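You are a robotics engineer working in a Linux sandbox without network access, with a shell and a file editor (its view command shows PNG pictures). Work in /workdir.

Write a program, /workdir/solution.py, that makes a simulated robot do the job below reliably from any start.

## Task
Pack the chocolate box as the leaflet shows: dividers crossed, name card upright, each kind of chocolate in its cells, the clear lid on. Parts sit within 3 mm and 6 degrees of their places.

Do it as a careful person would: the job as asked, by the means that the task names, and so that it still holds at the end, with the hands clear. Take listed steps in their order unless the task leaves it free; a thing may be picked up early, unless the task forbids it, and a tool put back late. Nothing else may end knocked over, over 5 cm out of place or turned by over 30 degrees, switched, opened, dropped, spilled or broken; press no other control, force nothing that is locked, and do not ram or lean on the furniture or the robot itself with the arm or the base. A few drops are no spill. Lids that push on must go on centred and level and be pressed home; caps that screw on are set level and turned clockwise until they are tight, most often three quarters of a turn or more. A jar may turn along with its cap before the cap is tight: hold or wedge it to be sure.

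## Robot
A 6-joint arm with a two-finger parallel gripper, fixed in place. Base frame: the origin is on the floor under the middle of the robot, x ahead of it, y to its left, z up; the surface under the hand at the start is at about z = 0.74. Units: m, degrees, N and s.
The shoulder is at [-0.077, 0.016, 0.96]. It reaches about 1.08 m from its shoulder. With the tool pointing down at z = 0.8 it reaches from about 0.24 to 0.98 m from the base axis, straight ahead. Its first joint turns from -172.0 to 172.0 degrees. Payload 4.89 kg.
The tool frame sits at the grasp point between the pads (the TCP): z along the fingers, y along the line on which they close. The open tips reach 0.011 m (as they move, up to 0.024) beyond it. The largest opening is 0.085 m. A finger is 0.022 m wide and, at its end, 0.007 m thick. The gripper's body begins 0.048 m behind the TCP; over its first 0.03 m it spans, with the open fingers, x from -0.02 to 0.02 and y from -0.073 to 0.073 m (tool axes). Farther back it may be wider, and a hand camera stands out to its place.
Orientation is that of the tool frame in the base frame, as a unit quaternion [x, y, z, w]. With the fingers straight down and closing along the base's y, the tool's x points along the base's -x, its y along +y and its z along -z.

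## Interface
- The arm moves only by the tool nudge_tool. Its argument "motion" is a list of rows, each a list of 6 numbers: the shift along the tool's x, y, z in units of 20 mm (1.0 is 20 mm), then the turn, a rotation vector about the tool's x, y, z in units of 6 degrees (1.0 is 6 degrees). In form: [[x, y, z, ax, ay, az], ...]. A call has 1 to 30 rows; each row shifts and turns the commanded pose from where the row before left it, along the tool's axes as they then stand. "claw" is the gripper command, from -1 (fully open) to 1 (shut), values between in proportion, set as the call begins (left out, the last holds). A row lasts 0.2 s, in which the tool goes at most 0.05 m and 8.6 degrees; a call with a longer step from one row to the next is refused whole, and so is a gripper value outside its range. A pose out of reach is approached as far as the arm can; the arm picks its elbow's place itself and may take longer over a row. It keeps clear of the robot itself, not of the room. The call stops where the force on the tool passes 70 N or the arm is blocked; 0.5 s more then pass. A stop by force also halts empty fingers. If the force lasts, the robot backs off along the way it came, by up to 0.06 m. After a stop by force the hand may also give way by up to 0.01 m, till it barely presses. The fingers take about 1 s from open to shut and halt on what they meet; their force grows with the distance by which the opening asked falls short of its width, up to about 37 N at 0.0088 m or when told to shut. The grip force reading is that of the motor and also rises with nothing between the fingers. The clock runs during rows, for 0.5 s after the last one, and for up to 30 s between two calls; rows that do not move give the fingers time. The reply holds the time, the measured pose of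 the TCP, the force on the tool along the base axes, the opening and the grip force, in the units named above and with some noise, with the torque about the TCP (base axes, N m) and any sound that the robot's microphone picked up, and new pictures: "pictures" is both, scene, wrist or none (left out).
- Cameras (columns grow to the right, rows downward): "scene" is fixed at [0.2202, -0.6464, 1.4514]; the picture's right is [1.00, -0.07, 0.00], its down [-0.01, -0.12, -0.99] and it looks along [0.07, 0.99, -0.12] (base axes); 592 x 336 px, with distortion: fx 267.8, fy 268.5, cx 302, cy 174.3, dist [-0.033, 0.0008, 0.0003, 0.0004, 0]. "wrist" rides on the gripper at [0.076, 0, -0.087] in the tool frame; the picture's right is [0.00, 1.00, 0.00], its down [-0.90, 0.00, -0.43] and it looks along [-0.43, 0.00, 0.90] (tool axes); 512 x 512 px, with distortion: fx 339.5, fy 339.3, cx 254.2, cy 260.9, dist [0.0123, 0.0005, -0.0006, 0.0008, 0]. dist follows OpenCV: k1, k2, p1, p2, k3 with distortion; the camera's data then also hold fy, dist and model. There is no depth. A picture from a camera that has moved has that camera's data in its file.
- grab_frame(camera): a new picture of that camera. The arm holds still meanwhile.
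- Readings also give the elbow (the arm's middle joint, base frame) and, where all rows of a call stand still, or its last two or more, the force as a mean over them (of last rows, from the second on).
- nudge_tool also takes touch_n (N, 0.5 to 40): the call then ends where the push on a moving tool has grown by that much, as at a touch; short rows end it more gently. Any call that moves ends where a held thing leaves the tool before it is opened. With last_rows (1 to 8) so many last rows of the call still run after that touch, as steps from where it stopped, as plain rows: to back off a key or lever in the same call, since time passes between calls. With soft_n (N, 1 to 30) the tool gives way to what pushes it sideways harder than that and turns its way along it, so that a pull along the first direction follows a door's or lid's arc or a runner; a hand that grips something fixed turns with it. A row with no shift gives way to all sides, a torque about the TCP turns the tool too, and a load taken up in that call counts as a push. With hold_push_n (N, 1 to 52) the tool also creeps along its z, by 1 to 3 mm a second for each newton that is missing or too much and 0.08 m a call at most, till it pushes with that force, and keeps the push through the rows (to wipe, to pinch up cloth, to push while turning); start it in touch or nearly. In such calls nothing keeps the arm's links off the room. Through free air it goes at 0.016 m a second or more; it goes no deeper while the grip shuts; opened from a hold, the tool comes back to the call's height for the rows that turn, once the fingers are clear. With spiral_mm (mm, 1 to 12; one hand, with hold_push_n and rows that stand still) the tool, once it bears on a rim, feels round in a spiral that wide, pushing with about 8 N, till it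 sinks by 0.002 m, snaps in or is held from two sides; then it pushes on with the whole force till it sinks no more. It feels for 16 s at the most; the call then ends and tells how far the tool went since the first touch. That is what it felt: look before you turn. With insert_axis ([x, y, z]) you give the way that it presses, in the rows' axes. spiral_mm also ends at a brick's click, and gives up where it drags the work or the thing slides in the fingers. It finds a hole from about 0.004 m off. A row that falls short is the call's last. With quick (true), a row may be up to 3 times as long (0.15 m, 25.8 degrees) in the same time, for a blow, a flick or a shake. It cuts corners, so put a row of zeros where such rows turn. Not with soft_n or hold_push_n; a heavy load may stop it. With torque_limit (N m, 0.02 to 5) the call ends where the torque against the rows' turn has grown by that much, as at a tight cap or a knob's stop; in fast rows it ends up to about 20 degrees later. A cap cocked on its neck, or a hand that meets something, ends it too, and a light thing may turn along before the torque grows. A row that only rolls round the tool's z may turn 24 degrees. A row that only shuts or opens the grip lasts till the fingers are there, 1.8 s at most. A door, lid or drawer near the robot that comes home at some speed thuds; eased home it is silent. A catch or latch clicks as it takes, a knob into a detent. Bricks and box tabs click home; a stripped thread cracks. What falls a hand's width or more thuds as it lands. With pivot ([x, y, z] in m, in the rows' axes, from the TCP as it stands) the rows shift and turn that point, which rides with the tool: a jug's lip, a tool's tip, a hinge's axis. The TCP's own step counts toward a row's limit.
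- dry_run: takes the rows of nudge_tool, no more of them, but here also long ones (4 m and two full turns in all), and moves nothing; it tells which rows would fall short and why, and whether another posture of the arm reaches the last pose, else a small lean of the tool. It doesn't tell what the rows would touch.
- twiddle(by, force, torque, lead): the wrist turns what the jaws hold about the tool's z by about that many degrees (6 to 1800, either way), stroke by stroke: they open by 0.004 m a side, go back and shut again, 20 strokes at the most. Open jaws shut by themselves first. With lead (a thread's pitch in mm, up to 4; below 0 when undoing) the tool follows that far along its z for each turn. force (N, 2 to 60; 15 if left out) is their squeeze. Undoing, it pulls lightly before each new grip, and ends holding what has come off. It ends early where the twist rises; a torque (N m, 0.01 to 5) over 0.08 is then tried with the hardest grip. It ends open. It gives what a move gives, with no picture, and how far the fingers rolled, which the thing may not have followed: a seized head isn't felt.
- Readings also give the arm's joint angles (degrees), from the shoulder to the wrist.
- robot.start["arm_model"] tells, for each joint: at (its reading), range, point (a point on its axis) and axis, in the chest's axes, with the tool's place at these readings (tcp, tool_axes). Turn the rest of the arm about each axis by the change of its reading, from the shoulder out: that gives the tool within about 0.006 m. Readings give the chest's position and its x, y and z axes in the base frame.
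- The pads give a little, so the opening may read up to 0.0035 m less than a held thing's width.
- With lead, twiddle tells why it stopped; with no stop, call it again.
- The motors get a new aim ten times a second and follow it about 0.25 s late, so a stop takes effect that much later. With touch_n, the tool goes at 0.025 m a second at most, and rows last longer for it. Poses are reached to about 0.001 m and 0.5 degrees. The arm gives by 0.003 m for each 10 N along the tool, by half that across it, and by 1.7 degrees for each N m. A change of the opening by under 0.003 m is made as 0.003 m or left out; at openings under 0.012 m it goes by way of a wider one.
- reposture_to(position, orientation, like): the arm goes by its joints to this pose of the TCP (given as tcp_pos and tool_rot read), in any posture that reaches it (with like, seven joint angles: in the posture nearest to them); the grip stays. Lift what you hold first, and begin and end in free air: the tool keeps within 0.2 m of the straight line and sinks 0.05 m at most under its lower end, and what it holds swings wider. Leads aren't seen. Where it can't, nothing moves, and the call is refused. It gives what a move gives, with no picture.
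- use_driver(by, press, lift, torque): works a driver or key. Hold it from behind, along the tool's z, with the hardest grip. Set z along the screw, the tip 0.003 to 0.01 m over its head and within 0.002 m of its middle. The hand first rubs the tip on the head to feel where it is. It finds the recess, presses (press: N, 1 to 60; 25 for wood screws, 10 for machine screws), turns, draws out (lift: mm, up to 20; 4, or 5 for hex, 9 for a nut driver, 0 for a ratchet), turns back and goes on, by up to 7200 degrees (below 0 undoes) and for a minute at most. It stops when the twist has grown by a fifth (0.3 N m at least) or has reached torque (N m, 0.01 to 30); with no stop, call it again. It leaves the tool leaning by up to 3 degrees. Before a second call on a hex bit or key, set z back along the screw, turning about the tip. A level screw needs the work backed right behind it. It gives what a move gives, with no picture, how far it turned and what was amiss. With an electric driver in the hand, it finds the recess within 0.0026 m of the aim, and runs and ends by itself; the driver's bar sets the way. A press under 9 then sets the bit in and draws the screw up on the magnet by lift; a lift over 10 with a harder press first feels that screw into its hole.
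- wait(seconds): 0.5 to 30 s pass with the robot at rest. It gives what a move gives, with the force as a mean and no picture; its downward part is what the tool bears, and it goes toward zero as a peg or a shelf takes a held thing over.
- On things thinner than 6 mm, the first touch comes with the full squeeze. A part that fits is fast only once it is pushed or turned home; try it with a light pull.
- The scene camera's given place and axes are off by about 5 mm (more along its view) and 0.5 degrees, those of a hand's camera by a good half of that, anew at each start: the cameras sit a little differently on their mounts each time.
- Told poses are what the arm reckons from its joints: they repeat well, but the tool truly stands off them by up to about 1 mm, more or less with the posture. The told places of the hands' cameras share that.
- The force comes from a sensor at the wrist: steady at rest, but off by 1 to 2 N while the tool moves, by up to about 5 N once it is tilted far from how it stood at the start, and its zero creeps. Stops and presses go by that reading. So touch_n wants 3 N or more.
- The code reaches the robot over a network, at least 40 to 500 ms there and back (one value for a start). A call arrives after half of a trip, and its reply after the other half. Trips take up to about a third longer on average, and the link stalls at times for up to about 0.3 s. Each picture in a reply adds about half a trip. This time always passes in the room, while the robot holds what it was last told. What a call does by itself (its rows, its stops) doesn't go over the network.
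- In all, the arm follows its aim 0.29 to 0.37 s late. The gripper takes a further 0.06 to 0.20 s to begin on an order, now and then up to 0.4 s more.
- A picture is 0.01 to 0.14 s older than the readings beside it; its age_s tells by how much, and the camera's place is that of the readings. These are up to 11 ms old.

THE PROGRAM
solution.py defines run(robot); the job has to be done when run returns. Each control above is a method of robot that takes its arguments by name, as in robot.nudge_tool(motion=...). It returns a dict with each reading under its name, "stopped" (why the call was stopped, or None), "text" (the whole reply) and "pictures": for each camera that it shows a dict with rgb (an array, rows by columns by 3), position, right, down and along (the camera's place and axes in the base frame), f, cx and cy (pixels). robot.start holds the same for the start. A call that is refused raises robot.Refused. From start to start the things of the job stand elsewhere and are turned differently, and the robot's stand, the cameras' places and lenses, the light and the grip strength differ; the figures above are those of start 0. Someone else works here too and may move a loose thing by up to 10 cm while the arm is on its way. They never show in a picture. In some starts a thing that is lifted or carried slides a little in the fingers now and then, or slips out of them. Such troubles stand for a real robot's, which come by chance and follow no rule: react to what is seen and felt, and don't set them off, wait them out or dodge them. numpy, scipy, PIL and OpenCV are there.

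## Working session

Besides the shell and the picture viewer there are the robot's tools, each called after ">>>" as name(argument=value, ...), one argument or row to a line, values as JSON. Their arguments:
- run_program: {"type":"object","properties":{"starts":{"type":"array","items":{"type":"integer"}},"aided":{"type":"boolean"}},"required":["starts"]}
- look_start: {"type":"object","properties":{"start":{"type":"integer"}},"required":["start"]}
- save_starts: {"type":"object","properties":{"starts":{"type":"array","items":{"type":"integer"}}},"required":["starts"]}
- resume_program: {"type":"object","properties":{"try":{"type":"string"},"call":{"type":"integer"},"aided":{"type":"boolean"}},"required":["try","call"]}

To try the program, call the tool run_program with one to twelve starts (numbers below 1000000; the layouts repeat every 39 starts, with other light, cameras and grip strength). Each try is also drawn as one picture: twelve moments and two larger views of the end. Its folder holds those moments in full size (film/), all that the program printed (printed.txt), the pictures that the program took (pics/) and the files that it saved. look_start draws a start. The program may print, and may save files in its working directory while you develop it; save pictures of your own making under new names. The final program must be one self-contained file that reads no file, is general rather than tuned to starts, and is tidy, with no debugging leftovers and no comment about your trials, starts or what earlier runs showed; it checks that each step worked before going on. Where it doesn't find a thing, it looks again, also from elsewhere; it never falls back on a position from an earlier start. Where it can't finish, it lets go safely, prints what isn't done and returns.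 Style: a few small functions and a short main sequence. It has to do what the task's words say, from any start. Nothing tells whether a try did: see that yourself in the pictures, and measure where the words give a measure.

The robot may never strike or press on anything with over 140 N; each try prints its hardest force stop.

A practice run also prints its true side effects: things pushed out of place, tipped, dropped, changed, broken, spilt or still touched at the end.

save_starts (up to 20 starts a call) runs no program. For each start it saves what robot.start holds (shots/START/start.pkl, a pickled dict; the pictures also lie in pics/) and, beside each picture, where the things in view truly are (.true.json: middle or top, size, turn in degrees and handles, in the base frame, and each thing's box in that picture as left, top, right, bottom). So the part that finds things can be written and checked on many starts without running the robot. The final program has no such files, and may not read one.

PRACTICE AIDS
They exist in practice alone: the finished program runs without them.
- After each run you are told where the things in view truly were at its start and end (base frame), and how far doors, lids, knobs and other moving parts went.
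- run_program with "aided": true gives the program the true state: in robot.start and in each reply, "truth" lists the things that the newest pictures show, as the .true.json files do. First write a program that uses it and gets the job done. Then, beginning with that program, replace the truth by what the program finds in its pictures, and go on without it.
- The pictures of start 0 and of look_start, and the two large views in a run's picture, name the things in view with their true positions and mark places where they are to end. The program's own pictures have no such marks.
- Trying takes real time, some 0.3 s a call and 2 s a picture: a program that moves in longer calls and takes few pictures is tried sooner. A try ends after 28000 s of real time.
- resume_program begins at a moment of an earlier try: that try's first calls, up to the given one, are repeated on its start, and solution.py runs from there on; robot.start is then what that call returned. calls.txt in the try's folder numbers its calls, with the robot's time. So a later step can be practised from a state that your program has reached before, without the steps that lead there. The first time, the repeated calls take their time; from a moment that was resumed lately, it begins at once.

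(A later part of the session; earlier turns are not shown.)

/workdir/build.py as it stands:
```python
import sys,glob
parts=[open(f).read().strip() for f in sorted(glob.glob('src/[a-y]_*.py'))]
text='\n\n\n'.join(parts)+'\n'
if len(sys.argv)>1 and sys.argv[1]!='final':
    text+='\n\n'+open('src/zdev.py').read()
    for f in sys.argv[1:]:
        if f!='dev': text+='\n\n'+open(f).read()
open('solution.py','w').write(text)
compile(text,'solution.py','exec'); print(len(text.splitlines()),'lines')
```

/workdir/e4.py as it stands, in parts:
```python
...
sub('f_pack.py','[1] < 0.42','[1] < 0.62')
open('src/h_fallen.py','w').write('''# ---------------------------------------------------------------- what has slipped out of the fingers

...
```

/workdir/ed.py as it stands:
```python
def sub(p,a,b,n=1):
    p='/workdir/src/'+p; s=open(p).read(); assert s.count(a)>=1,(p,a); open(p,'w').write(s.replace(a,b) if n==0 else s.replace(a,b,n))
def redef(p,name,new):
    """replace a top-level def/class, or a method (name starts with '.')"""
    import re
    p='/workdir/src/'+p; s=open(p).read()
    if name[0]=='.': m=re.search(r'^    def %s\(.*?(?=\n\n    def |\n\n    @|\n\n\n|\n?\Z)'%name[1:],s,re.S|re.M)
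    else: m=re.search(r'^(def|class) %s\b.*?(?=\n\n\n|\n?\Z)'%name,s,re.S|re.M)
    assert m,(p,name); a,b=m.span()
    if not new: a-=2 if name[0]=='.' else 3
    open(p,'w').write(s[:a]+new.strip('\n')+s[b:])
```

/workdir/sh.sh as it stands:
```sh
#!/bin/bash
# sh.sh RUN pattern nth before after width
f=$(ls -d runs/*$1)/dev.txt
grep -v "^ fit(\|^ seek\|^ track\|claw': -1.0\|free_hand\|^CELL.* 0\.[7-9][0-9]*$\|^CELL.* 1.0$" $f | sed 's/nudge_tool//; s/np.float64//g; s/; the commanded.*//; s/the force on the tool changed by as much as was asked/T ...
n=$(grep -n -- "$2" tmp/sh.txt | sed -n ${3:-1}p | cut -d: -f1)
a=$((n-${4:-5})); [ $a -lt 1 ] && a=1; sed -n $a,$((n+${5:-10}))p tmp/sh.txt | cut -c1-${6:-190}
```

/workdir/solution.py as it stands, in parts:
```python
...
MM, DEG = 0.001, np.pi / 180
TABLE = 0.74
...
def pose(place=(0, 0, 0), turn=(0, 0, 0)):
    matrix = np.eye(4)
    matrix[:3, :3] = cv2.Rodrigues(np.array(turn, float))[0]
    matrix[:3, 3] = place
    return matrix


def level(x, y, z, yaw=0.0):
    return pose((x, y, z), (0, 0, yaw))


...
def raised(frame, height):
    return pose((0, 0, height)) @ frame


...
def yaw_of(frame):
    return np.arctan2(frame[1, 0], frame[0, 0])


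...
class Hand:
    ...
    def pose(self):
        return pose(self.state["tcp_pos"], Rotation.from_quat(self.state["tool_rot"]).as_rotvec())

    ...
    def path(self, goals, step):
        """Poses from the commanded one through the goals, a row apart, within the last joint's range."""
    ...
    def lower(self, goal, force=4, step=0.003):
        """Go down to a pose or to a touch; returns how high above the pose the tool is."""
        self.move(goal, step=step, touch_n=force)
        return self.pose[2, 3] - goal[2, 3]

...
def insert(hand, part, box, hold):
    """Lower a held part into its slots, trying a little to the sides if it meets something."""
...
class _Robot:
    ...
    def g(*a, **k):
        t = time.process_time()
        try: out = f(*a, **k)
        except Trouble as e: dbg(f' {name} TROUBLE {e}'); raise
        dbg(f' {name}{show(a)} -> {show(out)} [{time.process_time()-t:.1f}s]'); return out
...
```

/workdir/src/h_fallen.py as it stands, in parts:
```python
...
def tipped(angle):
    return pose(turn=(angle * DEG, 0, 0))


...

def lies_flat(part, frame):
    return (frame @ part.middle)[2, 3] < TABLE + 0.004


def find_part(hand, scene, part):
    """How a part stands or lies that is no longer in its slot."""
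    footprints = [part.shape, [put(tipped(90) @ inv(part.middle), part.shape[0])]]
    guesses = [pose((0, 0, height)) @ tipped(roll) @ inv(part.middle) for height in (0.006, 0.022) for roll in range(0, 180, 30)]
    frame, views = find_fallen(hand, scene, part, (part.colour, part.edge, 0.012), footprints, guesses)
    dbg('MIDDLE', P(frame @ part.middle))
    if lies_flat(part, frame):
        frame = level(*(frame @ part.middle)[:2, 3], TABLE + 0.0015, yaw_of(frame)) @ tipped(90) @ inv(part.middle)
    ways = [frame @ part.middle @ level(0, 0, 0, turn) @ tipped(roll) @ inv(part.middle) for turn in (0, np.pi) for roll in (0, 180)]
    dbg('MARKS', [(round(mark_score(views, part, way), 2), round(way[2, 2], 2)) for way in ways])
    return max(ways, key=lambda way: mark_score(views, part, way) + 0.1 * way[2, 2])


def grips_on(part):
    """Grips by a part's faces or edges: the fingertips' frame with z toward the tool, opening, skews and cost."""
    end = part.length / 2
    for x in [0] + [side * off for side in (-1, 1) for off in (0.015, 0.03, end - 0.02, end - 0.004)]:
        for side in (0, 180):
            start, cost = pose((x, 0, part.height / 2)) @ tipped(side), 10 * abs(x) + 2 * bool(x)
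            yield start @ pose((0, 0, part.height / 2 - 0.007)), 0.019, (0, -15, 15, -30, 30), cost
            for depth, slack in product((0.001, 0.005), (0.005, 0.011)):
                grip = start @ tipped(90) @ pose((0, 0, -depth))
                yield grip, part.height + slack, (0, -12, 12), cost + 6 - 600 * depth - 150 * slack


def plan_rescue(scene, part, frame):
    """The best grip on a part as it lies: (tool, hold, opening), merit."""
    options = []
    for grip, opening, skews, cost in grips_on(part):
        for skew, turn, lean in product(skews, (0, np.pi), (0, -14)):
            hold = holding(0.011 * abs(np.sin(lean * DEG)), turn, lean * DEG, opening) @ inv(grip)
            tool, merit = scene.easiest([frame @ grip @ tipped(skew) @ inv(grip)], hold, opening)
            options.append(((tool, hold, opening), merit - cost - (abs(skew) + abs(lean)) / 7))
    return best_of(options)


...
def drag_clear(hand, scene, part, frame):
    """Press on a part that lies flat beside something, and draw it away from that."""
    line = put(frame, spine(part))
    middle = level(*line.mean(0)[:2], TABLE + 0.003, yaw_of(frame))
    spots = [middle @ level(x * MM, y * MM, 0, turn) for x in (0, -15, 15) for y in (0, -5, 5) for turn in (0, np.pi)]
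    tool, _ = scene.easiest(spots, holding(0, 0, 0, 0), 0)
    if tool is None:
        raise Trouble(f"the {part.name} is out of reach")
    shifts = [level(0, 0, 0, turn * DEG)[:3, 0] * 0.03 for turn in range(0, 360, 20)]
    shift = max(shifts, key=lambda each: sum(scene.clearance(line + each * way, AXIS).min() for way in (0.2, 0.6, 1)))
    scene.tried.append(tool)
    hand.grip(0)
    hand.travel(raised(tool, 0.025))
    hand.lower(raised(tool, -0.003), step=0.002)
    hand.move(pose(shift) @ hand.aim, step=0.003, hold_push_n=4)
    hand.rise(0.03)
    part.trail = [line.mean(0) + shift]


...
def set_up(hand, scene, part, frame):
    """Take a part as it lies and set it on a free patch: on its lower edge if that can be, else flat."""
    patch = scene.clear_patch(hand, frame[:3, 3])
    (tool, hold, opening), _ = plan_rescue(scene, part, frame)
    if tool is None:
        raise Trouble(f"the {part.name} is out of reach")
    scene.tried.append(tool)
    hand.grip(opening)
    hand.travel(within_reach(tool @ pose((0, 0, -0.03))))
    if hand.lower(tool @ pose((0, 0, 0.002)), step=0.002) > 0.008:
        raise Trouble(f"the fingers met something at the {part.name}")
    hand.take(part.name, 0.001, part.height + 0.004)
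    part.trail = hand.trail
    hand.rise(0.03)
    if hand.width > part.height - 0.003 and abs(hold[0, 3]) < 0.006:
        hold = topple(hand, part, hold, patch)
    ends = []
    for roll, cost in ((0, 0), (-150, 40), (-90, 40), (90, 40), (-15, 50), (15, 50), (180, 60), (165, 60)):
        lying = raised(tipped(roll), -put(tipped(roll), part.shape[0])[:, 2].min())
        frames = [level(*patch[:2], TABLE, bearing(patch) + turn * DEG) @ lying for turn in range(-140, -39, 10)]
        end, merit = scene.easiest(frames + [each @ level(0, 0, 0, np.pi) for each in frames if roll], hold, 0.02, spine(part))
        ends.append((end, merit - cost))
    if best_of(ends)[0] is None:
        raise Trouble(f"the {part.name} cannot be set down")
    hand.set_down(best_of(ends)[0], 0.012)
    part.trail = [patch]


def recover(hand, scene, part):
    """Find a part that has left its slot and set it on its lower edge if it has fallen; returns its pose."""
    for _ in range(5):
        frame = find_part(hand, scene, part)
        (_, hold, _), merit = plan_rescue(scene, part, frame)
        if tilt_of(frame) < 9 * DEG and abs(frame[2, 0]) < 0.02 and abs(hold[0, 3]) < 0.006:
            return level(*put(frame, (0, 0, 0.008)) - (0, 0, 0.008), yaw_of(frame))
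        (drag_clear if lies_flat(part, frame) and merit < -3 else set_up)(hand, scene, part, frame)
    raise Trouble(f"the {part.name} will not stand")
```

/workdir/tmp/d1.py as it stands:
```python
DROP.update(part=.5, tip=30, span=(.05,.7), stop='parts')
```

```bash
cd /workdir && ./sh.sh 026_start122 "DROP at" 3 0 40 200 | grep -v "find_fallen\|recover TROUBLE\|fit_part TROUBLE\|MARKS"; grep -n "DROP at\|^ find_part" runs/026_start12[346]/dev.txt | cut -c1-130 | awk -F: '{print $1,$3}' | sed 's/runs.026_start//; s/.dev.txt//' | head -50
```

```text
DROP at [163.6, 550.3, 855.5] yaw -160.12 tilt 164.2
   #163  {'claw': 0.654} tcp [0.1636, 0.5503, 0.8555] F [0.6, 0.1, -0.7] w 0.0147 g 0.0
   #164  {'claw': 1.0} tcp [0.1636, 0.5503, 0.8555] F [0.9, -0.1, -1.0] w 0.0 g 24.9
 insert TROUBLE it slipped out of the fingers
look #169 #171 #173 #175 #177 #179 #181 #183
 find_part(., ., short divider) -> [168.3, 538.6, 755.3] yaw 19.89 tilt 85.6
 plan_rescue(., short divider, [168.3, 538.6, 755.3] yaw 19.89 tilt 85.6) -> ([227.5, 553.6, 780.9] yaw 18.79 tilt 165.5, [-53.0, -8.0, 38.9] yaw -0.00 tilt 90.0, 0.0270)
look #185
 plan_rescue(., short divider, [168.3, 538.6, 755.3] yaw 19.89 tilt 85.6) -> ([227.5, 553.6, 780.9] yaw 18.79 tilt 165.5, [-53.0, -8.0, 38.9] yaw -0.00 tilt 90.0, 0.0270)
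   #186  {'claw': 0.365} tcp [0.5344, 0.3679, 0.981] F [-0.2, 0.1, -0.8] w 0.0273 g 0.0
   #189  {'touch_n': 4} tcp [0.2258, 0.5523, 0.7796] F [0.3, 0.5, 0.4] w 0.0273 g 0.1
 lower(., [227.1, 553.3, 779.0] yaw 18.79 tilt 165.5) -> 0.0006
   #190  {'claw': 1.0} tcp [0.2257, 0.5524, 0.7797] F [0.1, 0.6, 1.0] w 0.0 g 23.8 STOP stopped in row 2: the held thing left the tool
   #192  {'claw': 0.812} tcp [0.2257, 0.5524, 0.7797] F [0.2, -0.1, 0.4] w 0.008 g 0.0
 set_up TROUBLE the short divider is not between the fingers
look #198 #200 #202 #204 #206 #208 #210 #212
 find_part(., ., short divider) -> [168.4, 535.9, 755.2] yaw 11.57 tilt 80.1
 plan_rescue(., short divider, [168.4, 535.9, 755.2] yaw 11.57 tilt 80.1) -> ([110.8, 514.9, 781.8] yaw -168.94 tilt 166.2, [-53.0, 8.0, 38.9] yaw 180.00 tilt 90.0, 0.0270)
look #214
 plan_rescue(., short divider, [168.4, 535.9, 755.2] yaw 11.57 tilt 80.1) -> ([110.8, 514.9, 781.8] yaw -168.94 tilt 166.2, [-53.0, 8.0, 38.9] yaw 180.00 tilt 90.0, 0.0270)
   #215  {'claw': 0.365} tcp [0.5334, 0.3668, 0.9829] F [-0.2, 0.2, -0.2] w 0.0273 g 0.1
   #218  {'touch_n': 4} tcp [0.1108, 0.5152, 0.7805] F [-0.3, 0.9, -1.1] w 0.0273 g 0.2
 lower(., [111.2, 515.1, 779.9] yaw -168.94 tilt 166.2) -> 0.0006
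   #219  {'claw': 1.0} tcp [0.1109, 0.5153, 0.7805] F [-0.5, 0.9, -0.7] w 0.0 g 22.6
   #221  {'claw': 0.812} tcp [0.1109, 0.5153, 0.7805] F [-0.2, 0.8, -0.8] w 0.008 g 0.1
 set_up TROUBLE the short divider is not between the fingers
look #227 #229 #231 #233 #235 #237 #239 #241
 find_part(., ., short divider) -> [169.1, 536.2, 755.1] yaw 9.20 tilt 82.7
 plan_rescue(., short divider, [169.1, 536.2, 755.1] yaw 9.20 tilt 82.7) -> ([224.3, 539.6, 774.7] yaw -170.80 tilt 172.7, [55.0, 8.0, 18.9] yaw 180.00 tilt 90.0, 0.0270)
look #243
123 DROP at [144.8, 598.1, 855.2] yaw -63.99 tilt 163.5
123  find_part(., ., long divider) -> [133.6, 585.4, 761.4] yaw 118.16 tilt 100.4 [3.9s]
123  find_part(., ., long divider) -> [365.8, 343.6, 744.5] yaw 128.74 tilt 99.2 [3.7s]
123  find_part(., ., long divider) -> [374.4, 350.6, 744.3] yaw 125.87 tilt 98.4 [3.5s]
123  find_part(., ., long divider) -> [377.8, 352.9, 744.4] yaw 126.83 tilt 98.5 [3.7s]
123  find_part(., ., long divider) -> [371.7, 348.1, 744.6] yaw 127.40 tilt 99.7 [3.9s]
123  find_part(., ., long divider) -> [229.4, 415.9, 740.5] yaw -85.29 tilt 0.2 [3.7s]
123 DROP at [247.7, 614.1, 855.2] yaw -61.87 tilt 151.2
123  find_part(., ., short divider) -> [200.0, 590.7, 744.8] yaw 113.74 tilt 100.7 [4.4s]
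123  find_part(., ., short divider) -> [228.9, 419.1, 742.0] yaw -171.62 tilt 77.9 [5.0s]
123  find_part(., ., short divider) -> [564.5, 440.2, 740.6] yaw 81.41 tilt 0.3 [4.2s]
123 DROP at [246.0, 612.5, 854.9] yaw -69.65 tilt 154.6
123  find_part(., ., short divider) -> [230.0, 603.7, 741.5] yaw 101.79 tilt 80.1 [4.2s]
123  find_part(., ., short divider) -> [564.3, 439.5, 744.4] yaw 151.38 tilt 98.8 [4.1s]
123  find_part(., ., short divider) -> [568.4, 446.4, 744.0] yaw 151.55 tilt 97.3 [3.2s]
123  find_part(., ., short divider) -> [564.8, 439.6, 744.3] yaw 151.68 tilt 98.6 [4.5s]
123  find_part(., ., short divider) -> [561.6, 433.3, 743.8] yaw 151.97 tilt 97.9 [4.3s]
123  find_part(., ., short divider) -> [557.7, 426.4, 744.3] yaw 151.12 tilt 98.4 [3.6s]
123  find_part(., ., short divider) -> [561.5, 432.7, 744.1] yaw 151.52 tilt 98.4 [2.6s]
123  find_part(., ., short divider) -> [565.0, 438.4, 744.7] yaw 152.29 tilt 98.8 [2.5s]
123  find_part(., ., short divider) -> [364.1, 345.4, 744.7] yaw 8.45 tilt 101.5 [2.5s]
123  find_part(., ., short divider) -> [334.7, 409.8, 740.7] yaw 136.63 tilt 0.4 [2.4s]
124 DROP at [204.6, 591.5, 854.7] yaw -167.13 tilt 177.2
124  find_part(., ., short divider) -> [204.2, 595.1, 758.1] yaw 12.99 tilt 100.5 [4.9s]
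124  find_part(., ., short divider) -> [321.9, 428.8, 746.0] yaw 17.88 tilt 105.0 [3.9s]
124  find_part(., ., short divider) -> [306.2, 483.1, 742.2] yaw 170.96 tilt 75.0 [4.1s]
124  find_part(., ., short divider) -> [306.4, 479.6, 741.7] yaw 171.92 tilt 75.6 [3.9s]
124  find_part(., ., short divider) -> [306.1, 473.1, 741.6] yaw 173.11 tilt 76.0 [4.1s]
124  find_part(., ., short divider) -> [306.2, 472.7, 742.2] yaw 174.01 tilt 75.6 [3.5s]
124  find_part(., ., short divider) -> [306.1, 467.7, 741.7] yaw 173.83 tilt 75.3 [4.5s]
124  find_part(., ., short divider) -> [306.5, 457.8, 741.6] yaw 168.00 tilt 75.8 [3.6s]
126 DROP at [221.7, 533.5, 855.2] yaw -169.52 tilt 171.6
126  find_part(., ., long divider) -> [221.5, 538.8, 757.9] yaw -169.12 tilt 13.0 [5.6s]
126  find_part(., ., long divider) -> [510.9, 331.9, 740.7] yaw 76.18 tilt 0.1 [4.4s]
126 DROP at [169.5, 509.3, 854.5] yaw -165.60 tilt 170.3
126  find_part(., ., long divider) -> [168.7, 512.3, 752.8] yaw 9.38 tilt 84.2 [5.6s]
126  find_part(., ., long divider) -> [510.0, 332.4, 740.2] yaw 176.30 tilt 0.4 [4.7s]
126 DROP at [106.5, 576.0, 855.2] yaw -152.65 tilt 152.9
126  find_part(., ., short divider) -> [100.1, 588.4, 753.7] yaw -152.65 tilt 0.4 [4.9s]
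126  find_part(., ., short divider) -> [99.5, 588.5, 754.0] yaw -152.83 tilt 0.4 [3.3s]
126 DROP at [97.3, 611.9, 855.5] yaw -162.81 tilt 162.2
126  find_part(., ., name card) -> [103.7, 598.6, 757.2] yaw 17.95 tilt 93.9 [5.4s]
126  find_part(., ., name card) -> [510.8, 333.6, 744.2] yaw -3.88 tilt 94.0 [13.1s]
126  find_part(., ., name card) -> [545.3, 379.2, 743.7] yaw -3.40 tilt 93.8 [7.8s]
126  find_part(., ., name card) -> [542.5, 370.8, 744.1] yaw -8.52 tilt 94.0 [3.3s]
126  find_part(., ., name card) -> [538.5, 359.1, 744.1] yaw -12.64 tilt 94.1 [8.5s]
126  find_part(., ., name card) -> [535.4, 343.9, 743.9] yaw -12.66 tilt 94.1 [9.4s]
126  find_part(., ., name card) -> [532.4, 327.3, 743.7] yaw -12.52 tilt 93.6 [3.7s]
126  find_part(., ., name card) -> [530.1, 316.3, 744.2] yaw -12.51 tilt 94.1 [5.0s]
```

```bash
cd /workdir && python - <<'E'
from ed import *
f='h_fallen.py'
sub(f,'''def lies_flat(part, frame):
    return (frame @ part.middle)[2, 3] < TABLE + 0.004
''','''def lies_flat(frame):
    return abs(frame[2, 1]) > np.cos(18 * DEG) * np.hypot(frame[2, 1], frame[2, 2])
''')
sub(f,'''    if lies_flat(part, frame):
        frame = level(*(frame @ part.middle)[:2, 3], TABLE + 0.0015, yaw_of(frame)) @ tipped(90) @ inv(part.middle)
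''','''    if lies_flat(frame):
        frame = raised(frame @ part.middle @ tipped(np.arctan(frame[2, 2] / frame[2, 1]) / DEG) @ inv(part.middle), -0.0015)
''')
sub(f,'''            for depth, slack in product((0.001, 0.005), (0.005, 0.011)):
                grip = start @ tipped(90) @ pose((0, 0, -depth))
                yield grip, part.height + slack, (0, -12, 12), cost + 6 - 600 * depth - 150 * slack
''','''            for slack in (0.005, 0.011):
                yield start @ tipped(90) @ pose((0, 0, -0.001)), part.height + slack, (0,), cost + 5.5 - 150 * slack
''')
sub(f,"merit - cost - (abs(skew) + abs(lean)) / 7","merit - cost - abs(skew) / 7 - abs(lean) / 2")
sub(f,"tool @ pose((0, 0, 0.002)), step=0.002) > 0.008","tool @ pose((0, 0, 0.004)), step=0.002) > 0.008")
sub(f,"middle = level(*line.mean(0)[:2], TABLE + 0.003, yaw_of(frame))","middle = level(*line.mean(0) + (0, 0, 0.0015), yaw_of(frame))")
sub(f,"hand.lower(raised(tool, -0.003), step=0.002)","hand.lower(raised(tool, -0.005), step=0.002)")
sub(f,"        (drag_clear if lies_flat(part, frame) and merit < -3 else set_up)(hand, scene, part, frame)","""        hemmed_in = merit < -6 and abs(frame[2, 1]) > 0.85 and (frame @ part.middle)[2, 3] < TABLE + 0.006
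        (drag_clear if hemmed_in else set_up)(hand, scene, part, frame)""")
E
python build.py tmp/drop.py tmp/d1.py && python - <<'E'
import os; os.chdir('/workdir/tmp'); import sys; sys.path.insert(0,'/workdir')
from solution import *
for r in (80,100,-80,-100):
    frame=pose(turn=(0,.1,0))@tipped(r); g=frame@tipped(np.arctan(frame[2,2]/frame[2,1])/DEG); print(lies_flat(frame), g[2,:3].round(3))
E
```

```text
1691 lines
True [-0.1    0.995  0.   ]
True [-0.1    0.995 -0.   ]
True [-0.1   -0.995  0.   ]
True [-0.1   -0.995 -0.   ]
```

>>> run_program(
  starts=[119,122,123,124,125,126],
)

```text
start 119: the program ran to its end; ended at 783 s after 365 calls; force stops 0; side effects: none; picture: runs/027_start119/film.png
truly, at the start (base frame, m): chocolate box middle [0.337, 0.615, 0.751], turned -178.0 degrees; long divider middle [0.104, 0.53, 0.756], turned -8.0 degrees; long divider middle [0.108, 0.562, 0.756], turned -8.0 degrees; short divider middle [0.113, 0.593, 0.756], turned -8.0 degrees; short divider middle [0.117, 0.625, 0.756], turned -8.0 degrees; short divider middle [0.121, 0.657, 0.756], turned -8.0 degrees; name card middle [0.125, 0.689, 0.764], turned -8.0 degrees; dark chocolate middle [0.726, 0.73, 0.754], turned 8.0 degrees; dark chocolate middle [0.665, 0.753, 0.754], turned 13.0 degrees; dark chocolate middle [0.589, 0.733, 0.754], turned 0.0 degrees; dark chocolate middle [0.565, 0.396, 0.754], turned -75.0 degrees; milk chocolate middle [0.317, 0.466, 0.751], turned 95.0 degrees; milk chocolate middle [0.762, 0.613, 0.751], turned 148.0 degrees; milk chocolate middle [0.533, 0.762, 0.751], turned 47.0 degrees; milk chocolate middle [0.518, 0.705, 0.751], turned 95.0 degrees; pink chocolate middle [0.409, 0.44, 0.752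], turned 99.0 degrees
truly, at the end (base frame, m): chocolate box middle [0.337, 0.617, 0.751], turned -179.0 degrees; long divider middle [0.338, 0.601, 0.753], turned 1.0 degrees; long divider middle [0.337, 0.641, 0.753], turned 1.0 degrees; short divider middle [0.337, 0.621, 0.753], turned -89.0 degrees; short divider middle [0.378, 0.622, 0.753], turned 92.0 degrees; short divider middle [0.297, 0.62, 0.753], turned 92.0 degrees; name card middle [0.339, 0.555, 0.761], turned -179.0 degrees; dark chocolate middle [0.589, 0.733, 0.754], turned 0.0 degrees; dark chocolate middle [0.565, 0.396, 0.754], turned -75.0 degrees; milk chocolate middle [0.317, 0.466, 0.751], turned 95.0 degrees; milk chocolate middle [0.762, 0.613, 0.751], turned 148.0 degrees; milk chocolate middle [0.533, 0.762, 0.751], turned 47.0 degrees; milk chocolate middle [0.518, 0.705, 0.751], turned 95.0 degrees; pink chocolate middle [0.409, 0.44, 0.752], turned 99.0 degrees; pink chocolate middle [0.494, 0.54, 0.762], turned -117.0 degrees; white chocolate middle [0.544, 0.464, 0.75], turned 11.0 degrees
Trying again: it slipped out of the fingers
Trying again: it slipped out of the fingers
Trying again: it slipped out of the fingers
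Trying again: it slipped out of the fingers
Trying again: it slipped out of the fingers
The box is packed.

start 122: the program ran to its end; ended at 1002 s after 480 calls; force stops 0; side effects: none; picture: runs/027_start122/film.png
truly, at the start (base frame, m): chocolate box middle [0.383, 0.589, 0.751], turned -18.0 degrees; long divider middle [0.186, 0.492, 0.756], turned 20.0 degrees; long divider middle [0.175, 0.522, 0.756], turned 20.0 degrees; short divider middle [0.164, 0.552, 0.756], turned 20.0 degrees; short divider middle [0.153, 0.582, 0.756], turned 20.0 degrees; short divider middle [0.142, 0.612, 0.756], turned 20.0 degrees; name card middle [0.131, 0.642, 0.764], turned 20.0 degrees; dark chocolate middle [0.653, 0.66, 0.764], turned 12.0 degrees; dark chocolate middle [0.567, 0.739, 0.754], turned -169.0 degrees; dark chocolate middle [0.635, 0.732, 0.754], turned -179.0 degrees; dark chocolate middle [0.788, 0.739, 0.754], turned -156.0 degrees; milk chocolate middle [0.407, 0.433, 0.751], turned 2.0 degrees; milk chocolate middle [0.582, 0.68, 0.761], turned -27.0 degrees; milk chocolate middle [0.824, 0.503, 0.751], turned -36.0 degrees; milk chocolate middle [0.46, 0.422, 0.751], turned -114.0 degrees; pink chocolate middle [0.67, 0.555, 0.762], turned 50.0 degrees
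truly, at the end (base frame, m): chocolate box middle [0.384, 0.59, 0.751], turned -18.0 degrees; long divider middle [0.389, 0.605, 0.753], turned -18.0 degrees; long divider middle [0.376, 0.567, 0.753], turned -18.0 degrees; short divider middle [0.383, 0.586, 0.753], turned 72.0 degrees; short divider middle [0.345, 0.599, 0.753], turned 72.0 degrees; short divider middle [0.421, 0.574, 0.753], turned 72.0 degrees; name card middle [0.404, 0.648, 0.761], turned -18.0 degrees; dark chocolate middle [0.653, 0.66, 0.764], turned 12.0 degrees; dark chocolate middle [0.567, 0.739, 0.754], turned -169.0 degrees; dark chocolate middle [0.635, 0.732, 0.754], turned -179.0 degrees; dark chocolate middle [0.788, 0.739, 0.754], turned -156.0 degrees; milk chocolate middle [0.407, 0.433, 0.751], turned 2.0 degrees; milk chocolate middle [0.582, 0.68, 0.761], turned -27.0 degrees; milk chocolate middle [0.824, 0.503, 0.751], turned -36.0 degrees; milk chocolate middle [0.46, 0.422, 0.751], turned -114.0 degrees; pink chocolate middle [0.67, 0.555, 0.762], turned 50.0 degrees
Trying again: it slipped out of the fingers
Trying again: it slipped out of the fingers
Trying again: it slipped out of the fingers
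Trying again: it slipped out of the fingers
Trying again: it slipped out of the fingers
The box is packed.

start 123: the program ran to its end; ended at 977 s after 445 calls; force stops 0; side effects: none; picture: runs/027_start123/film.png
truly, at the start (base frame, m): chocolate box middle [0.328, 0.602, 0.751], turned 5.0 degrees; long divider middle [0.064, 0.592, 0.756], turned -16.0 degrees; long divider middle [0.073, 0.622, 0.756], turned -16.0 degrees; short divider middle [0.082, 0.653, 0.756], turned -16.0 degrees; short divider middle [0.091, 0.684, 0.756], turned -16.0 degrees; short divider middle [0.1, 0.714, 0.756], turned -16.0 degrees; name card middle [0.109, 0.745, 0.764], turned -16.0 degrees; dark chocolate middle [0.457, 0.459, 0.754], turned -46.0 degrees; dark chocolate middle [0.759, 0.633, 0.754], turned -179.0 degrees; dark chocolate middle [0.53, 0.543, 0.764], turned -23.0 degrees; dark chocolate middle [0.478, 0.356, 0.754], turned 100.0 degrees; milk chocolate middle [0.601, 0.746, 0.751], turned 47.0 degrees; milk chocolate middle [0.602, 0.607, 0.761], turned 28.0 degrees; milk chocolate middle [0.683, 0.611, 0.752], turned 138.0 degrees; milk chocolate middle [0.71, 0.699, 0.751], turned 115.0 degrees; pink chocolate middle [0.376, 0.465, 0.752], turned 104.0 degrees
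truly, at the end (base frame, m): chocolate box middle [0.329, 0.601, 0.751], turned 5.0 degrees; long divider middle [0.328, 0.618, 0.753], turned -175.0 degrees; long divider middle [0.332, 0.578, 0.753], turned -175.0 degrees; short divider middle [0.33, 0.598, 0.753], turned -85.0 degrees; short divider middle [0.29, 0.594, 0.753], turned -85.0 degrees; short divider middle [0.37, 0.602, 0.753], turned -85.0 degrees; name card middle [0.324, 0.663, 0.761], turned 5.0 degrees; dark chocolate middle [0.457, 0.459, 0.754], turned -46.0 degrees; dark chocolate middle [0.759, 0.633, 0.754], turned -179.0 degrees; dark chocolate middle [0.53, 0.543, 0.764], turned -23.0 degrees; dark chocolate middle [0.478, 0.356, 0.754], turned 100.0 degrees; milk chocolate middle [0.601, 0.746, 0.751], turned 47.0 degrees; milk chocolate middle [0.602, 0.607, 0.761], turned 28.0 degrees; milk chocolate middle [0.683, 0.611, 0.752], turned 138.0 degrees; milk chocolate middle [0.71, 0.699, 0.751], turned 115.0 degrees; pink chocolate middle [0.376, 0.465, 0.752], turned 104.0 degrees
Trying again: it slipped out of the fingers
Trying again: it slipped out of the fingers
Trying again: it slipped out of the fingers
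The box is packed.

start 124: the program ran to its end; ended at 687 s after 338 calls; force stops 0; side effects: none; picture: runs/027_start124/film.png
truly, at the start (base frame, m): chocolate box middle [0.412, 0.613, 0.751], turned 2.0 degrees; long divider middle [0.189, 0.526, 0.756], turned 5.0 degrees; long divider middle [0.186, 0.558, 0.756], turned 5.0 degrees; short divider middle [0.184, 0.59, 0.756], turned 5.0 degrees; short divider middle [0.181, 0.622, 0.756], turned 5.0 degrees; short divider middle [0.178, 0.654, 0.756], turned 5.0 degrees; name card middle [0.176, 0.685, 0.764], turned 5.0 degrees; dark chocolate middle [0.524, 0.361, 0.754], turned -136.0 degrees; dark chocolate middle [0.799, 0.536, 0.754], turned 31.0 degrees; dark chocolate middle [0.677, 0.745, 0.754], turned -157.0 degrees; dark chocolate middle [0.608, 0.714, 0.754], turned -30.0 degrees; milk chocolate middle [0.618, 0.537, 0.761], turned -157.0 degrees; milk chocolate middle [0.557, 0.743, 0.751], turned -158.0 degrees; milk chocolate middle [0.538, 0.481, 0.751], turned 179.0 degrees; milk chocolate middle [0.456, 0.442, 0.751], turned -165.0 degrees; pink chocolate middle [0.693, 0.47, 0.752], turned 130.0 degrees
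truly, at the end (base frame, m): chocolate box middle [0.413, 0.612, 0.751], turned 3.0 degrees; long divider middle [0.412, 0.628, 0.753], turned 3.0 degrees; long divider middle [0.413, 0.588, 0.753], turned 3.0 degrees; short divider middle [0.412, 0.608, 0.753], turned 92.0 degrees; short divider middle [0.372, 0.607, 0.753], turned 93.0 degrees; short divider middle [0.452, 0.61, 0.753], turned 92.0 degrees; name card middle [0.409, 0.674, 0.761], turned -177.0 degrees; dark chocolate middle [0.524, 0.361, 0.754], turned -136.0 degrees; dark chocolate middle [0.799, 0.536, 0.754], turned 31.0 degrees; dark chocolate middle [0.677, 0.745, 0.754], turned -157.0 degrees; dark chocolate middle [0.608, 0.714, 0.754], turned -30.0 degrees; milk chocolate middle [0.618, 0.537, 0.761], turned -157.0 degrees; milk chocolate middle [0.557, 0.743, 0.751], turned -158.0 degrees; milk chocolate middle [0.538, 0.481, 0.751], turned 179.0 degrees; milk chocolate middle [0.456, 0.442, 0.751], turned -165.0 degrees; pink chocolate middle [0.693, 0.47, 0.752], turned 130.0 degrees
Trying again: it slipped out of the fingers
Trying again: it slipped out of the fingers
The box is packed.

start 125: the program ran to its end; ended at 688 s after 290 calls; force stops 0; side effects: none; picture: runs/027_start125/film.png
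truly, at the start (base frame, m): chocolate box middle [0.262, 0.599, 0.751], turned 0.0 degrees; long divider middle [0.071, 0.573, 0.756], turned -1.0 degrees; long divider middle [0.072, 0.605, 0.756], turned -1.0 degrees; short divider middle [0.072, 0.637, 0.756], turned -1.0 degrees; short divider middle [0.073, 0.669, 0.756], turned -1.0 degrees; short divider middle [0.073, 0.701, 0.756], turned -1.0 degrees; name card middle [0.074, 0.733, 0.764], turned -1.0 degrees; dark chocolate middle [0.625, 0.778, 0.754], turned -92.0 degrees; dark chocolate middle [0.568, 0.449, 0.754], turned -164.0 degrees; dark chocolate middle [0.276, 0.452, 0.754], turned 45.0 degrees; dark chocolate middle [0.442, 0.731, 0.754], turned 103.0 degrees; milk chocolate middle [0.464, 0.586, 0.761], turned 83.0 degrees; milk chocolate middle [0.319, 0.371, 0.751], turned -135.0 degrees; milk chocolate middle [0.515, 0.462, 0.751], turned 80.0 degrees; milk chocolate middle [0.516, 0.77, 0.751], turned -76.0 degrees; pink chocolate middle [0.584, 0.571, 0.762], turned 120.0 degrees
truly, at the end (base frame, m): chocolate box middle [0.264, 0.599, 0.751], turned -1.0 degrees; long divider middle [0.264, 0.615, 0.753], turned -1.0 degrees; long divider middle [0.263, 0.575, 0.753], turned -1.0 degrees; short divider middle [0.165, 0.625, 0.745], turned 80.0 degrees; short divider middle [0.073, 0.668, 0.756], turned -1.0 degrees; short divider middle [0.073, 0.7, 0.756], turned -1.0 degrees; name card middle [0.074, 0.732, 0.764], turned -1.0 degrees; dark chocolate middle [0.625, 0.778, 0.754], turned -92.0 degrees; dark chocolate middle [0.568, 0.449, 0.754], turned -164.0 degrees; dark chocolate middle [0.442, 0.731, 0.754], turned 103.0 degrees; milk chocolate middle [0.464, 0.586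, 0.761], turned 83.0 degrees; milk chocolate middle [0.515, 0.462, 0.751], turned 80.0 degrees; milk chocolate middle [0.516, 0.77, 0.751], turned -76.0 degrees; pink chocolate middle [0.584, 0.571, 0.762], turned 120.0 degrees; pink chocolate middle [0.585, 0.627, 0.762], turned 26.0 degrees; white chocolate middle [0.385, 0.486, 0.75], turned 94.0 degrees
Trying again: it slipped out of the fingers
Trying again: the short divider is not between the fingers
Trying again: the fingers met something at the short divider
Trying again: the short divider is not between the fingers
Trying again: the short divider is not between the fingers
Trying again: the fingers met something at the short divider
Trying again: the short divider is not between the fingers
Trying again: the fingers met something at the short divider
Not done: short divider, short divider, short divider, name card, chocolates, lid

start 126: the program ran to its end; ended at 1161 s after 558 calls; force stops 0; side effects: none; picture: runs/027_start126/film.png
truly, at the start (base frame, m): chocolate box middle [0.326, 0.596, 0.751], turned 1.0 degrees; long divider middle [0.119, 0.453, 0.756], turned 20.0 degrees; long divider middle [0.108, 0.484, 0.756], turned 20.0 degrees; short divider middle [0.097, 0.514, 0.756], turned 20.0 degrees; short divider middle [0.086, 0.544, 0.756], turned 20.0 degrees; short divider middle [0.076, 0.574, 0.756], turned 20.0 degrees; name card middle [0.065, 0.604, 0.764], turned 20.0 degrees; dark chocolate middle [0.258, 0.401, 0.754], turned 41.0 degrees; dark chocolate middle [0.502, 0.451, 0.754], turned -9.0 degrees; dark chocolate middle [0.755, 0.678, 0.754], turned -67.0 degrees; dark chocolate middle [0.467, 0.601, 0.764], turned -95.0 degrees;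 milk chocolate middle [0.208, 0.727, 0.751], turned -90.0 degrees; milk chocolate middle [0.685, 0.492, 0.751], turned -147.0 degrees; milk chocolate middle [0.506, 0.765, 0.751], turned -131.0 degrees; milk chocolate middle [0.445, 0.538, 0.761], turned -177.0 degrees; pink chocolate middle [0.596, 0.534, 0.762], turned -174.0 degrees
truly, at the end (base frame, m): chocolate box middle [0.325, 0.597, 0.751], turned 1.0 degrees; long divider middle [0.325, 0.614, 0.753], turned 1.0 degrees; long divider middle [0.325, 0.574, 0.753], turned 1.0 degrees; short divider middle [0.325, 0.594, 0.753], turned 91.0 degrees; short divider middle [0.285, 0.593, 0.753], turned 91.0 degrees; short divider middle [0.365, 0.595, 0.753], turned 91.0 degrees; name card middle [0.323, 0.659, 0.761], turned 1.0 degrees; dark chocolate middle [0.258, 0.401, 0.754], turned 41.0 degrees; dark chocolate middle [0.502, 0.451, 0.754], turned -9.0 degrees; dark chocolate middle [0.755, 0.678, 0.754], turned -67.0 degrees; dark chocolate middle [0.467, 0.601, 0.764], turned -95.0 degrees; milk chocolate middle [0.208, 0.727, 0.751], turned -90.0 degrees; milk chocolate middle [0.506, 0.765, 0.751], turned -131.0 degrees; milk chocolate middle [0.445, 0.538, 0.761], turned -177.0 degrees; white chocolate middle [0.52, 0.538, 0.76], turned 147.0 degrees; white chocolate middle [0.611, 0.746, 0.75], turned 31.0 degrees
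Trying again: it slipped out of the fingers
Trying again: it slipped out of the fingers
Trying again: it slipped out of the fingers
Trying again: it slipped out of the fingers
Trying again: it slipped out of the fingers
Trying again: the name card is not to be seen
The box is packed.
```

```bash
cd /workdir && ./sh.sh 027_start124 "DROP at" 2 0 50 170 | grep -v "find_fallen\|recover TROUBLE\|fit_part TROUBLE"; echo; ./sh.sh 027_start125 "DROP at" 1 0 50 190 | grep -v "find_fallen\|recover TROUBLE\|fit_part TROUBLE\|MARKS\|claw': 0"
```

```text
DROP at [309.5, 679.1, 855.2] yaw -176.88 tilt 168.6
   #267  {'claw': 0.649} tcp [0.3095, 0.6791, 0.8552] F [-0.3, -0.7, -0.3] w 0.0148 g 0.0
   #268  {'claw': 1.0} tcp [0.3095, 0.6791, 0.8552] F [-0.5, -0.6, -0.5] w 0.0 g 19.5
 insert TROUBLE it slipped out of the fingers
look #273 #275 #277 #279 #281 #283 #285 #287
MIDDLE [309.2, 681.2, 756.5] yaw 3.22 tilt 23.3
MARKS [((0.03), (0.92)), ((-0.21), (-0.92)), ((0.39), (0.92)), ((0.02), (-0.92))]
 find_part(., ., name card) -> [308.9, 687.6, 741.8] yaw -176.78 tilt 23.3
 plan_rescue(., name card, [308.9, 687.6, 741.8] yaw -176.78 tilt 23.3) -> (([309.6, 674.1, 788.9] yaw -176.78 tilt 171.7, [0.0, 0.0, 49.4] yaw -0.00 tilt 180.0, 0.0190),
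look #289
 plan_rescue(., name card, [308.9, 687.6, 741.8] yaw -176.78 tilt 23.3) -> (([309.6, 674.1, 788.9] yaw -176.78 tilt 171.7, [0.0, 0.0, 49.4] yaw -0.00 tilt 180.0, 0.0190),
   #290  {'claw': 0.553} tcp [0.567, 0.3857, 0.9821] F [-0.4, 0.1, -0.7] w 0.0188 g 0.2
   #293  {'touch_n': 4} tcp [0.3094, 0.675, 0.7845] F [0.0, -0.1, -0.2] w 0.0188 g 0.1
 lower(., [309.6, 674.7, 784.9] yaw -176.78 tilt 171.7) -> -0.0004
   #294  {'claw': 1.0} tcp [0.3098, 0.6753, 0.7861] F [-0.3, -0.7, 2.0] w 0.0029 g 18.7
   #298  {'touch_n': 4} tcp [0.603, 0.4135, 0.7903] F [-0.5, 0.0, 0.1] w 0.0029 g 19.7 STOP stopped in row 16: TOUCH
 lower(., [602.1, 412.8, 777.4] yaw -82.71 tilt 180.0) -> 0.0129
   #299  {'claw': 0.72} tcp [0.603, 0.4135, 0.7903] F [-0.4, -0.5, -0.1] w 0.012 g 0.1
 set_up(., ., name card, [308.9, 687.6, 741.8] yaw -176.78 tilt 23.3) -> None
look #305 #307 #309 #311 #313 #315 #317
MIDDLE [602.6, 413.5, 756.4] yaw 97.19 tilt 0.1
MARKS [((0.0), (1.0)), ((-0.34), (-1.0)), ((0.66), (1.0)), ((0.0), (-1.0))]
 find_part(., ., name card) -> [602.6, 413.5, 740.4] yaw -82.81 tilt 0.1
 plan_rescue(., name card, [602.6, 413.5, 740.4] yaw -82.81 tilt 0.1) -> (([602.7, 413.5, 789.8] yaw -82.81 tilt 179.9, [0.0, 0.0, 49.4] yaw -0.00 tilt 180.0, 0.0190), 5.
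 recover(., ., name card) -> [602.6, 413.5, 740.4] yaw -82.81 tilt 0.0
   #318  {'claw': 0.576} tcp [0.6211, 0.368, 0.8748] F [-0.4, 0.0, -0.4] w 0.0184 g 0.0
look #321
 fit_slot(., name card, [602.6, 413.5, 740.4] yaw -82.81 tilt 0.0) -> ([601.9, 413.8, 740.4] yaw -82.83 tilt 0.0, 1.0000)
look #323
 fit_slot(., name card, [601.9, 413.8, 740.4] yaw -82.83 tilt 0.0) -> ([601.9, 413.8, 740.4] yaw -82.82 tilt 0.0, 1.0000)
   #324  {'touch_n': 6} tcp [0.6016, 0.4143, 0.7883] F [-0.4, -0.1, 0.1] w 0.0184 g 0.0
 lower(., [601.9, 413.8, 788.7] yaw 97.18 tilt 180.0, 6, 0.0040) -> -0.0004
   #325  {'claw': 1.0} tcp [0.6017, 0.4143, 0.7884] F [-0.3, -0.4, 0.0] w 0.0029 g 18.8
 take_part(., ., name card, [602.6, 413.5, 740.4] yaw -82.81 tilt 0.0) -> [-0.7, 0.0, 48.0] yaw 180.00 tilt 180.0
look #329
 fit_hold(., name card, [-0.7, 0.0, 48.0] yaw 180.00 tilt 180.0) -> ([-0.9, 0.1, 48.0] yaw 179.93 tilt 180.0, 0.9286)
   #331  {'touch_n': 6} tcp [0.408, 0.6734, 0.7934] F [-0.9, -0.8, 4.1] w 0.0029 g 19.4
 lower(., [408.6, 673.9, 790.0] yaw -177.47 tilt 180.0, 6, 0.0015) -> 0.0034
   #332  {'claw': 0.72} tcp [0.408, 0.6734, 0.7935] F [-0.7, -0.4, -0.5] w 0.012 g 0.0
 insert(., name card, box [412.3, 611.8, 740.0] yaw 2.59 tilt 0.0, [-0.7, 0.0, 48.0] yaw 180.00 tilt 180.0) -> None
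look #338
PLACE name card [-0.9, 0.3, 0.2] 1.0
 in_place(., name card, box [412.6, 611.5, 740.0] yaw 2.66 tilt 0.0) -> True
 fit_part(., ., name card) -> None

DROP at [166.5, 614.3, 854.4] yaw -135.48 tilt 160.6
   #98  {'claw': 1.0} tcp [0.1654, 0.6146, 0.8544] F [-0.9, -0.9, 0.0] w 0.0 g 25.8
 insert TROUBLE it slipped out of the fingers
look #103 #105 #107 #109 #111 #113 #115 #117
MIDDLE [151.8, 626.9, 746.5] yaw 67.62 tilt 108.1
 find_part(., ., short divider) -> [158.8, 624.0, 749.0] yaw 67.62 tilt 108.1
 plan_rescue(., short divider, [158.8, 624.0, 749.0] yaw 67.62 tilt 108.1) -> (([144.8, 629.0, 768.7] yaw -112.38 tilt 161.8, [-0.0, -8.0, 23.3] yaw 180.00 tilt 90.0, 0.0210), -2.9003)
look #119
 plan_rescue(., short divider, [158.8, 624.0, 749.0] yaw 67.62 tilt 108.1) -> (([144.8, 629.0, 768.7] yaw -112.38 tilt 161.8, [-0.0, -8.0, 23.3] yaw 180.00 tilt 90.0, 0.0210), -2.9003)
   #123  {'touch_n': 4} tcp [0.1456, 0.6289, 0.7681] F [-0.2, 0.1, 0.5] w 0.0208 g 0.1 STOP stopped in row 18: TOUCH
 lower(., [146.0, 628.7, 764.9] yaw -112.38 tilt 161.8) -> 0.0032
   #124  {'claw': 1.0} tcp [0.1455, 0.629, 0.7681] F [-0.1, 0.2, 0.2] w 0.0 g 24.9
 set_up TROUBLE the short divider is not between the fingers
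look #132 #134 #136 #138 #140 #142 #144 #146
MIDDLE [160.1, 624.6, 746.6] yaw 78.50 tilt 111.2
 find_part(., ., short divider) -> [167.4, 623.0, 749.5] yaw 78.50 tilt 111.2
 plan_rescue(., short divider, [167.4, 623.0, 749.5] yaw 78.50 tilt 111.2) -> (([162.8, 679.5, 769.7] yaw -101.50 tilt 158.7, [55.0, -8.0, 22.9] yaw 180.00 tilt 90.0, 0.0270), -12.2610)
look #148
 plan_rescue(., short divider, [167.4, 623.0, 749.5] yaw 78.50 tilt 111.2) -> (([162.8, 679.5, 769.7] yaw -101.50 tilt 158.7, [55.0, -8.0, 22.9] yaw 180.00 tilt 90.0, 0.0270), -12.2610)
   #152  {'touch_n': 4} tcp [0.159, 0.6801, 0.7795] F [-0.2, -0.2, 0.0] w 0.0276 g 0.3 STOP stopped in row 13: TOUCH
 lower(., [164.2, 679.3, 765.9] yaw -101.50 tilt 158.7) -> 0.0136
 set_up TROUBLE the fingers met something at the short divider
look #157 #159 #161 #163 #165 #167 #169 #171
MIDDLE [160.5, 624.5, 746.5] yaw 78.22 tilt 110.6
 find_part(., ., short divider) -> [167.9, 622.9, 749.3] yaw -101.78 tilt 110.6
 plan_rescue(., short divider, [167.9, 622.9, 749.3] yaw -101.78 tilt 110.6) -> (([152.4, 625.6, 768.3] yaw -101.78 tilt 159.3, [-0.0, -8.0, 23.3] yaw -0.00 tilt 90.0, 0.0210), -11.3723)
look #173
 plan_rescue(., short divider, [167.9, 622.9, 749.3] yaw -101.78 tilt 110.6) -> (([152.4, 625.6, 768.3] yaw -101.78 tilt 159.3, [-0.0, -8.0, 23.3] yaw -0.00 tilt 90.0, 0.0210), -11.3723)
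   #177  {'touch_n': 4} tcp [0.1515, 0.6259, 0.7714] F [-0.8, -0.6, 0.0] w 0.0216 g 0.0 STOP stopped in row 15: TOUCH
 lower(., [153.8, 625.4, 764.6] yaw -101.78 tilt 159.3) -> 0.0068
   #178  {'claw': 1.0} tcp [0.1516, 0.626, 0.7715] F [-0.6, -0.5, -0.5] w 0.0 g 25.7
 set_up TROUBLE the short divider is not between the fingers
```

```bash
cd /workdir && cat crop.py | head -30; python crop.py 027_start124 0.6026 0.4135 0.756 0.1 4 311 313 315 317 && cp tmp/m.png tmp/m1.png && python crop.py 027_start124 0.409 0.674 0.76 0.1 2 338 329 && python - <<'E'
from PIL import Image
a,b=Image.open('/workdir/tmp/m1.png'),Image.open('/workdir/tmp/m.png')
m=Image.new('RGB',(max(a.width,b.width),a.height+b.height)); m.paste(a,(0,0)); m.paste(b,(0,a.height)); m.save('/workdir/tmp/m.png'); print(m.size)
E
```

```text
# python crop.py RUN x y z half(m) cols n...   crops round a place
from dv import *
if os.path.exists("tmp/m.png"): os.remove("tmp/m.png")
run=sys.argv[1]; p=np.array(list(map(float,sys.argv[2:5]))); half=float(sys.argv[5]); cols=int(sys.argv[6]); ims=[]
for n in map(int,sys.argv[7:]):
    v=V(run,n); c=v.pixels(p); r=half/norm(v.camera[:3,3]-p)*v.lens[0,0]; S=1500//cols if cols>3 else 420
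    k=S/(2*r); im=cv2.warpAffine(v.bgr,np.array([[k,0,S/2-k*c[0]],[0,k,S/2-k*c[1]]]),(S,S),flags=cv2.INTER_CUBIC); ims.append(lab(v,im))
mont(ims,'tmp/m.png',cols,1)
(1500, 795)
```

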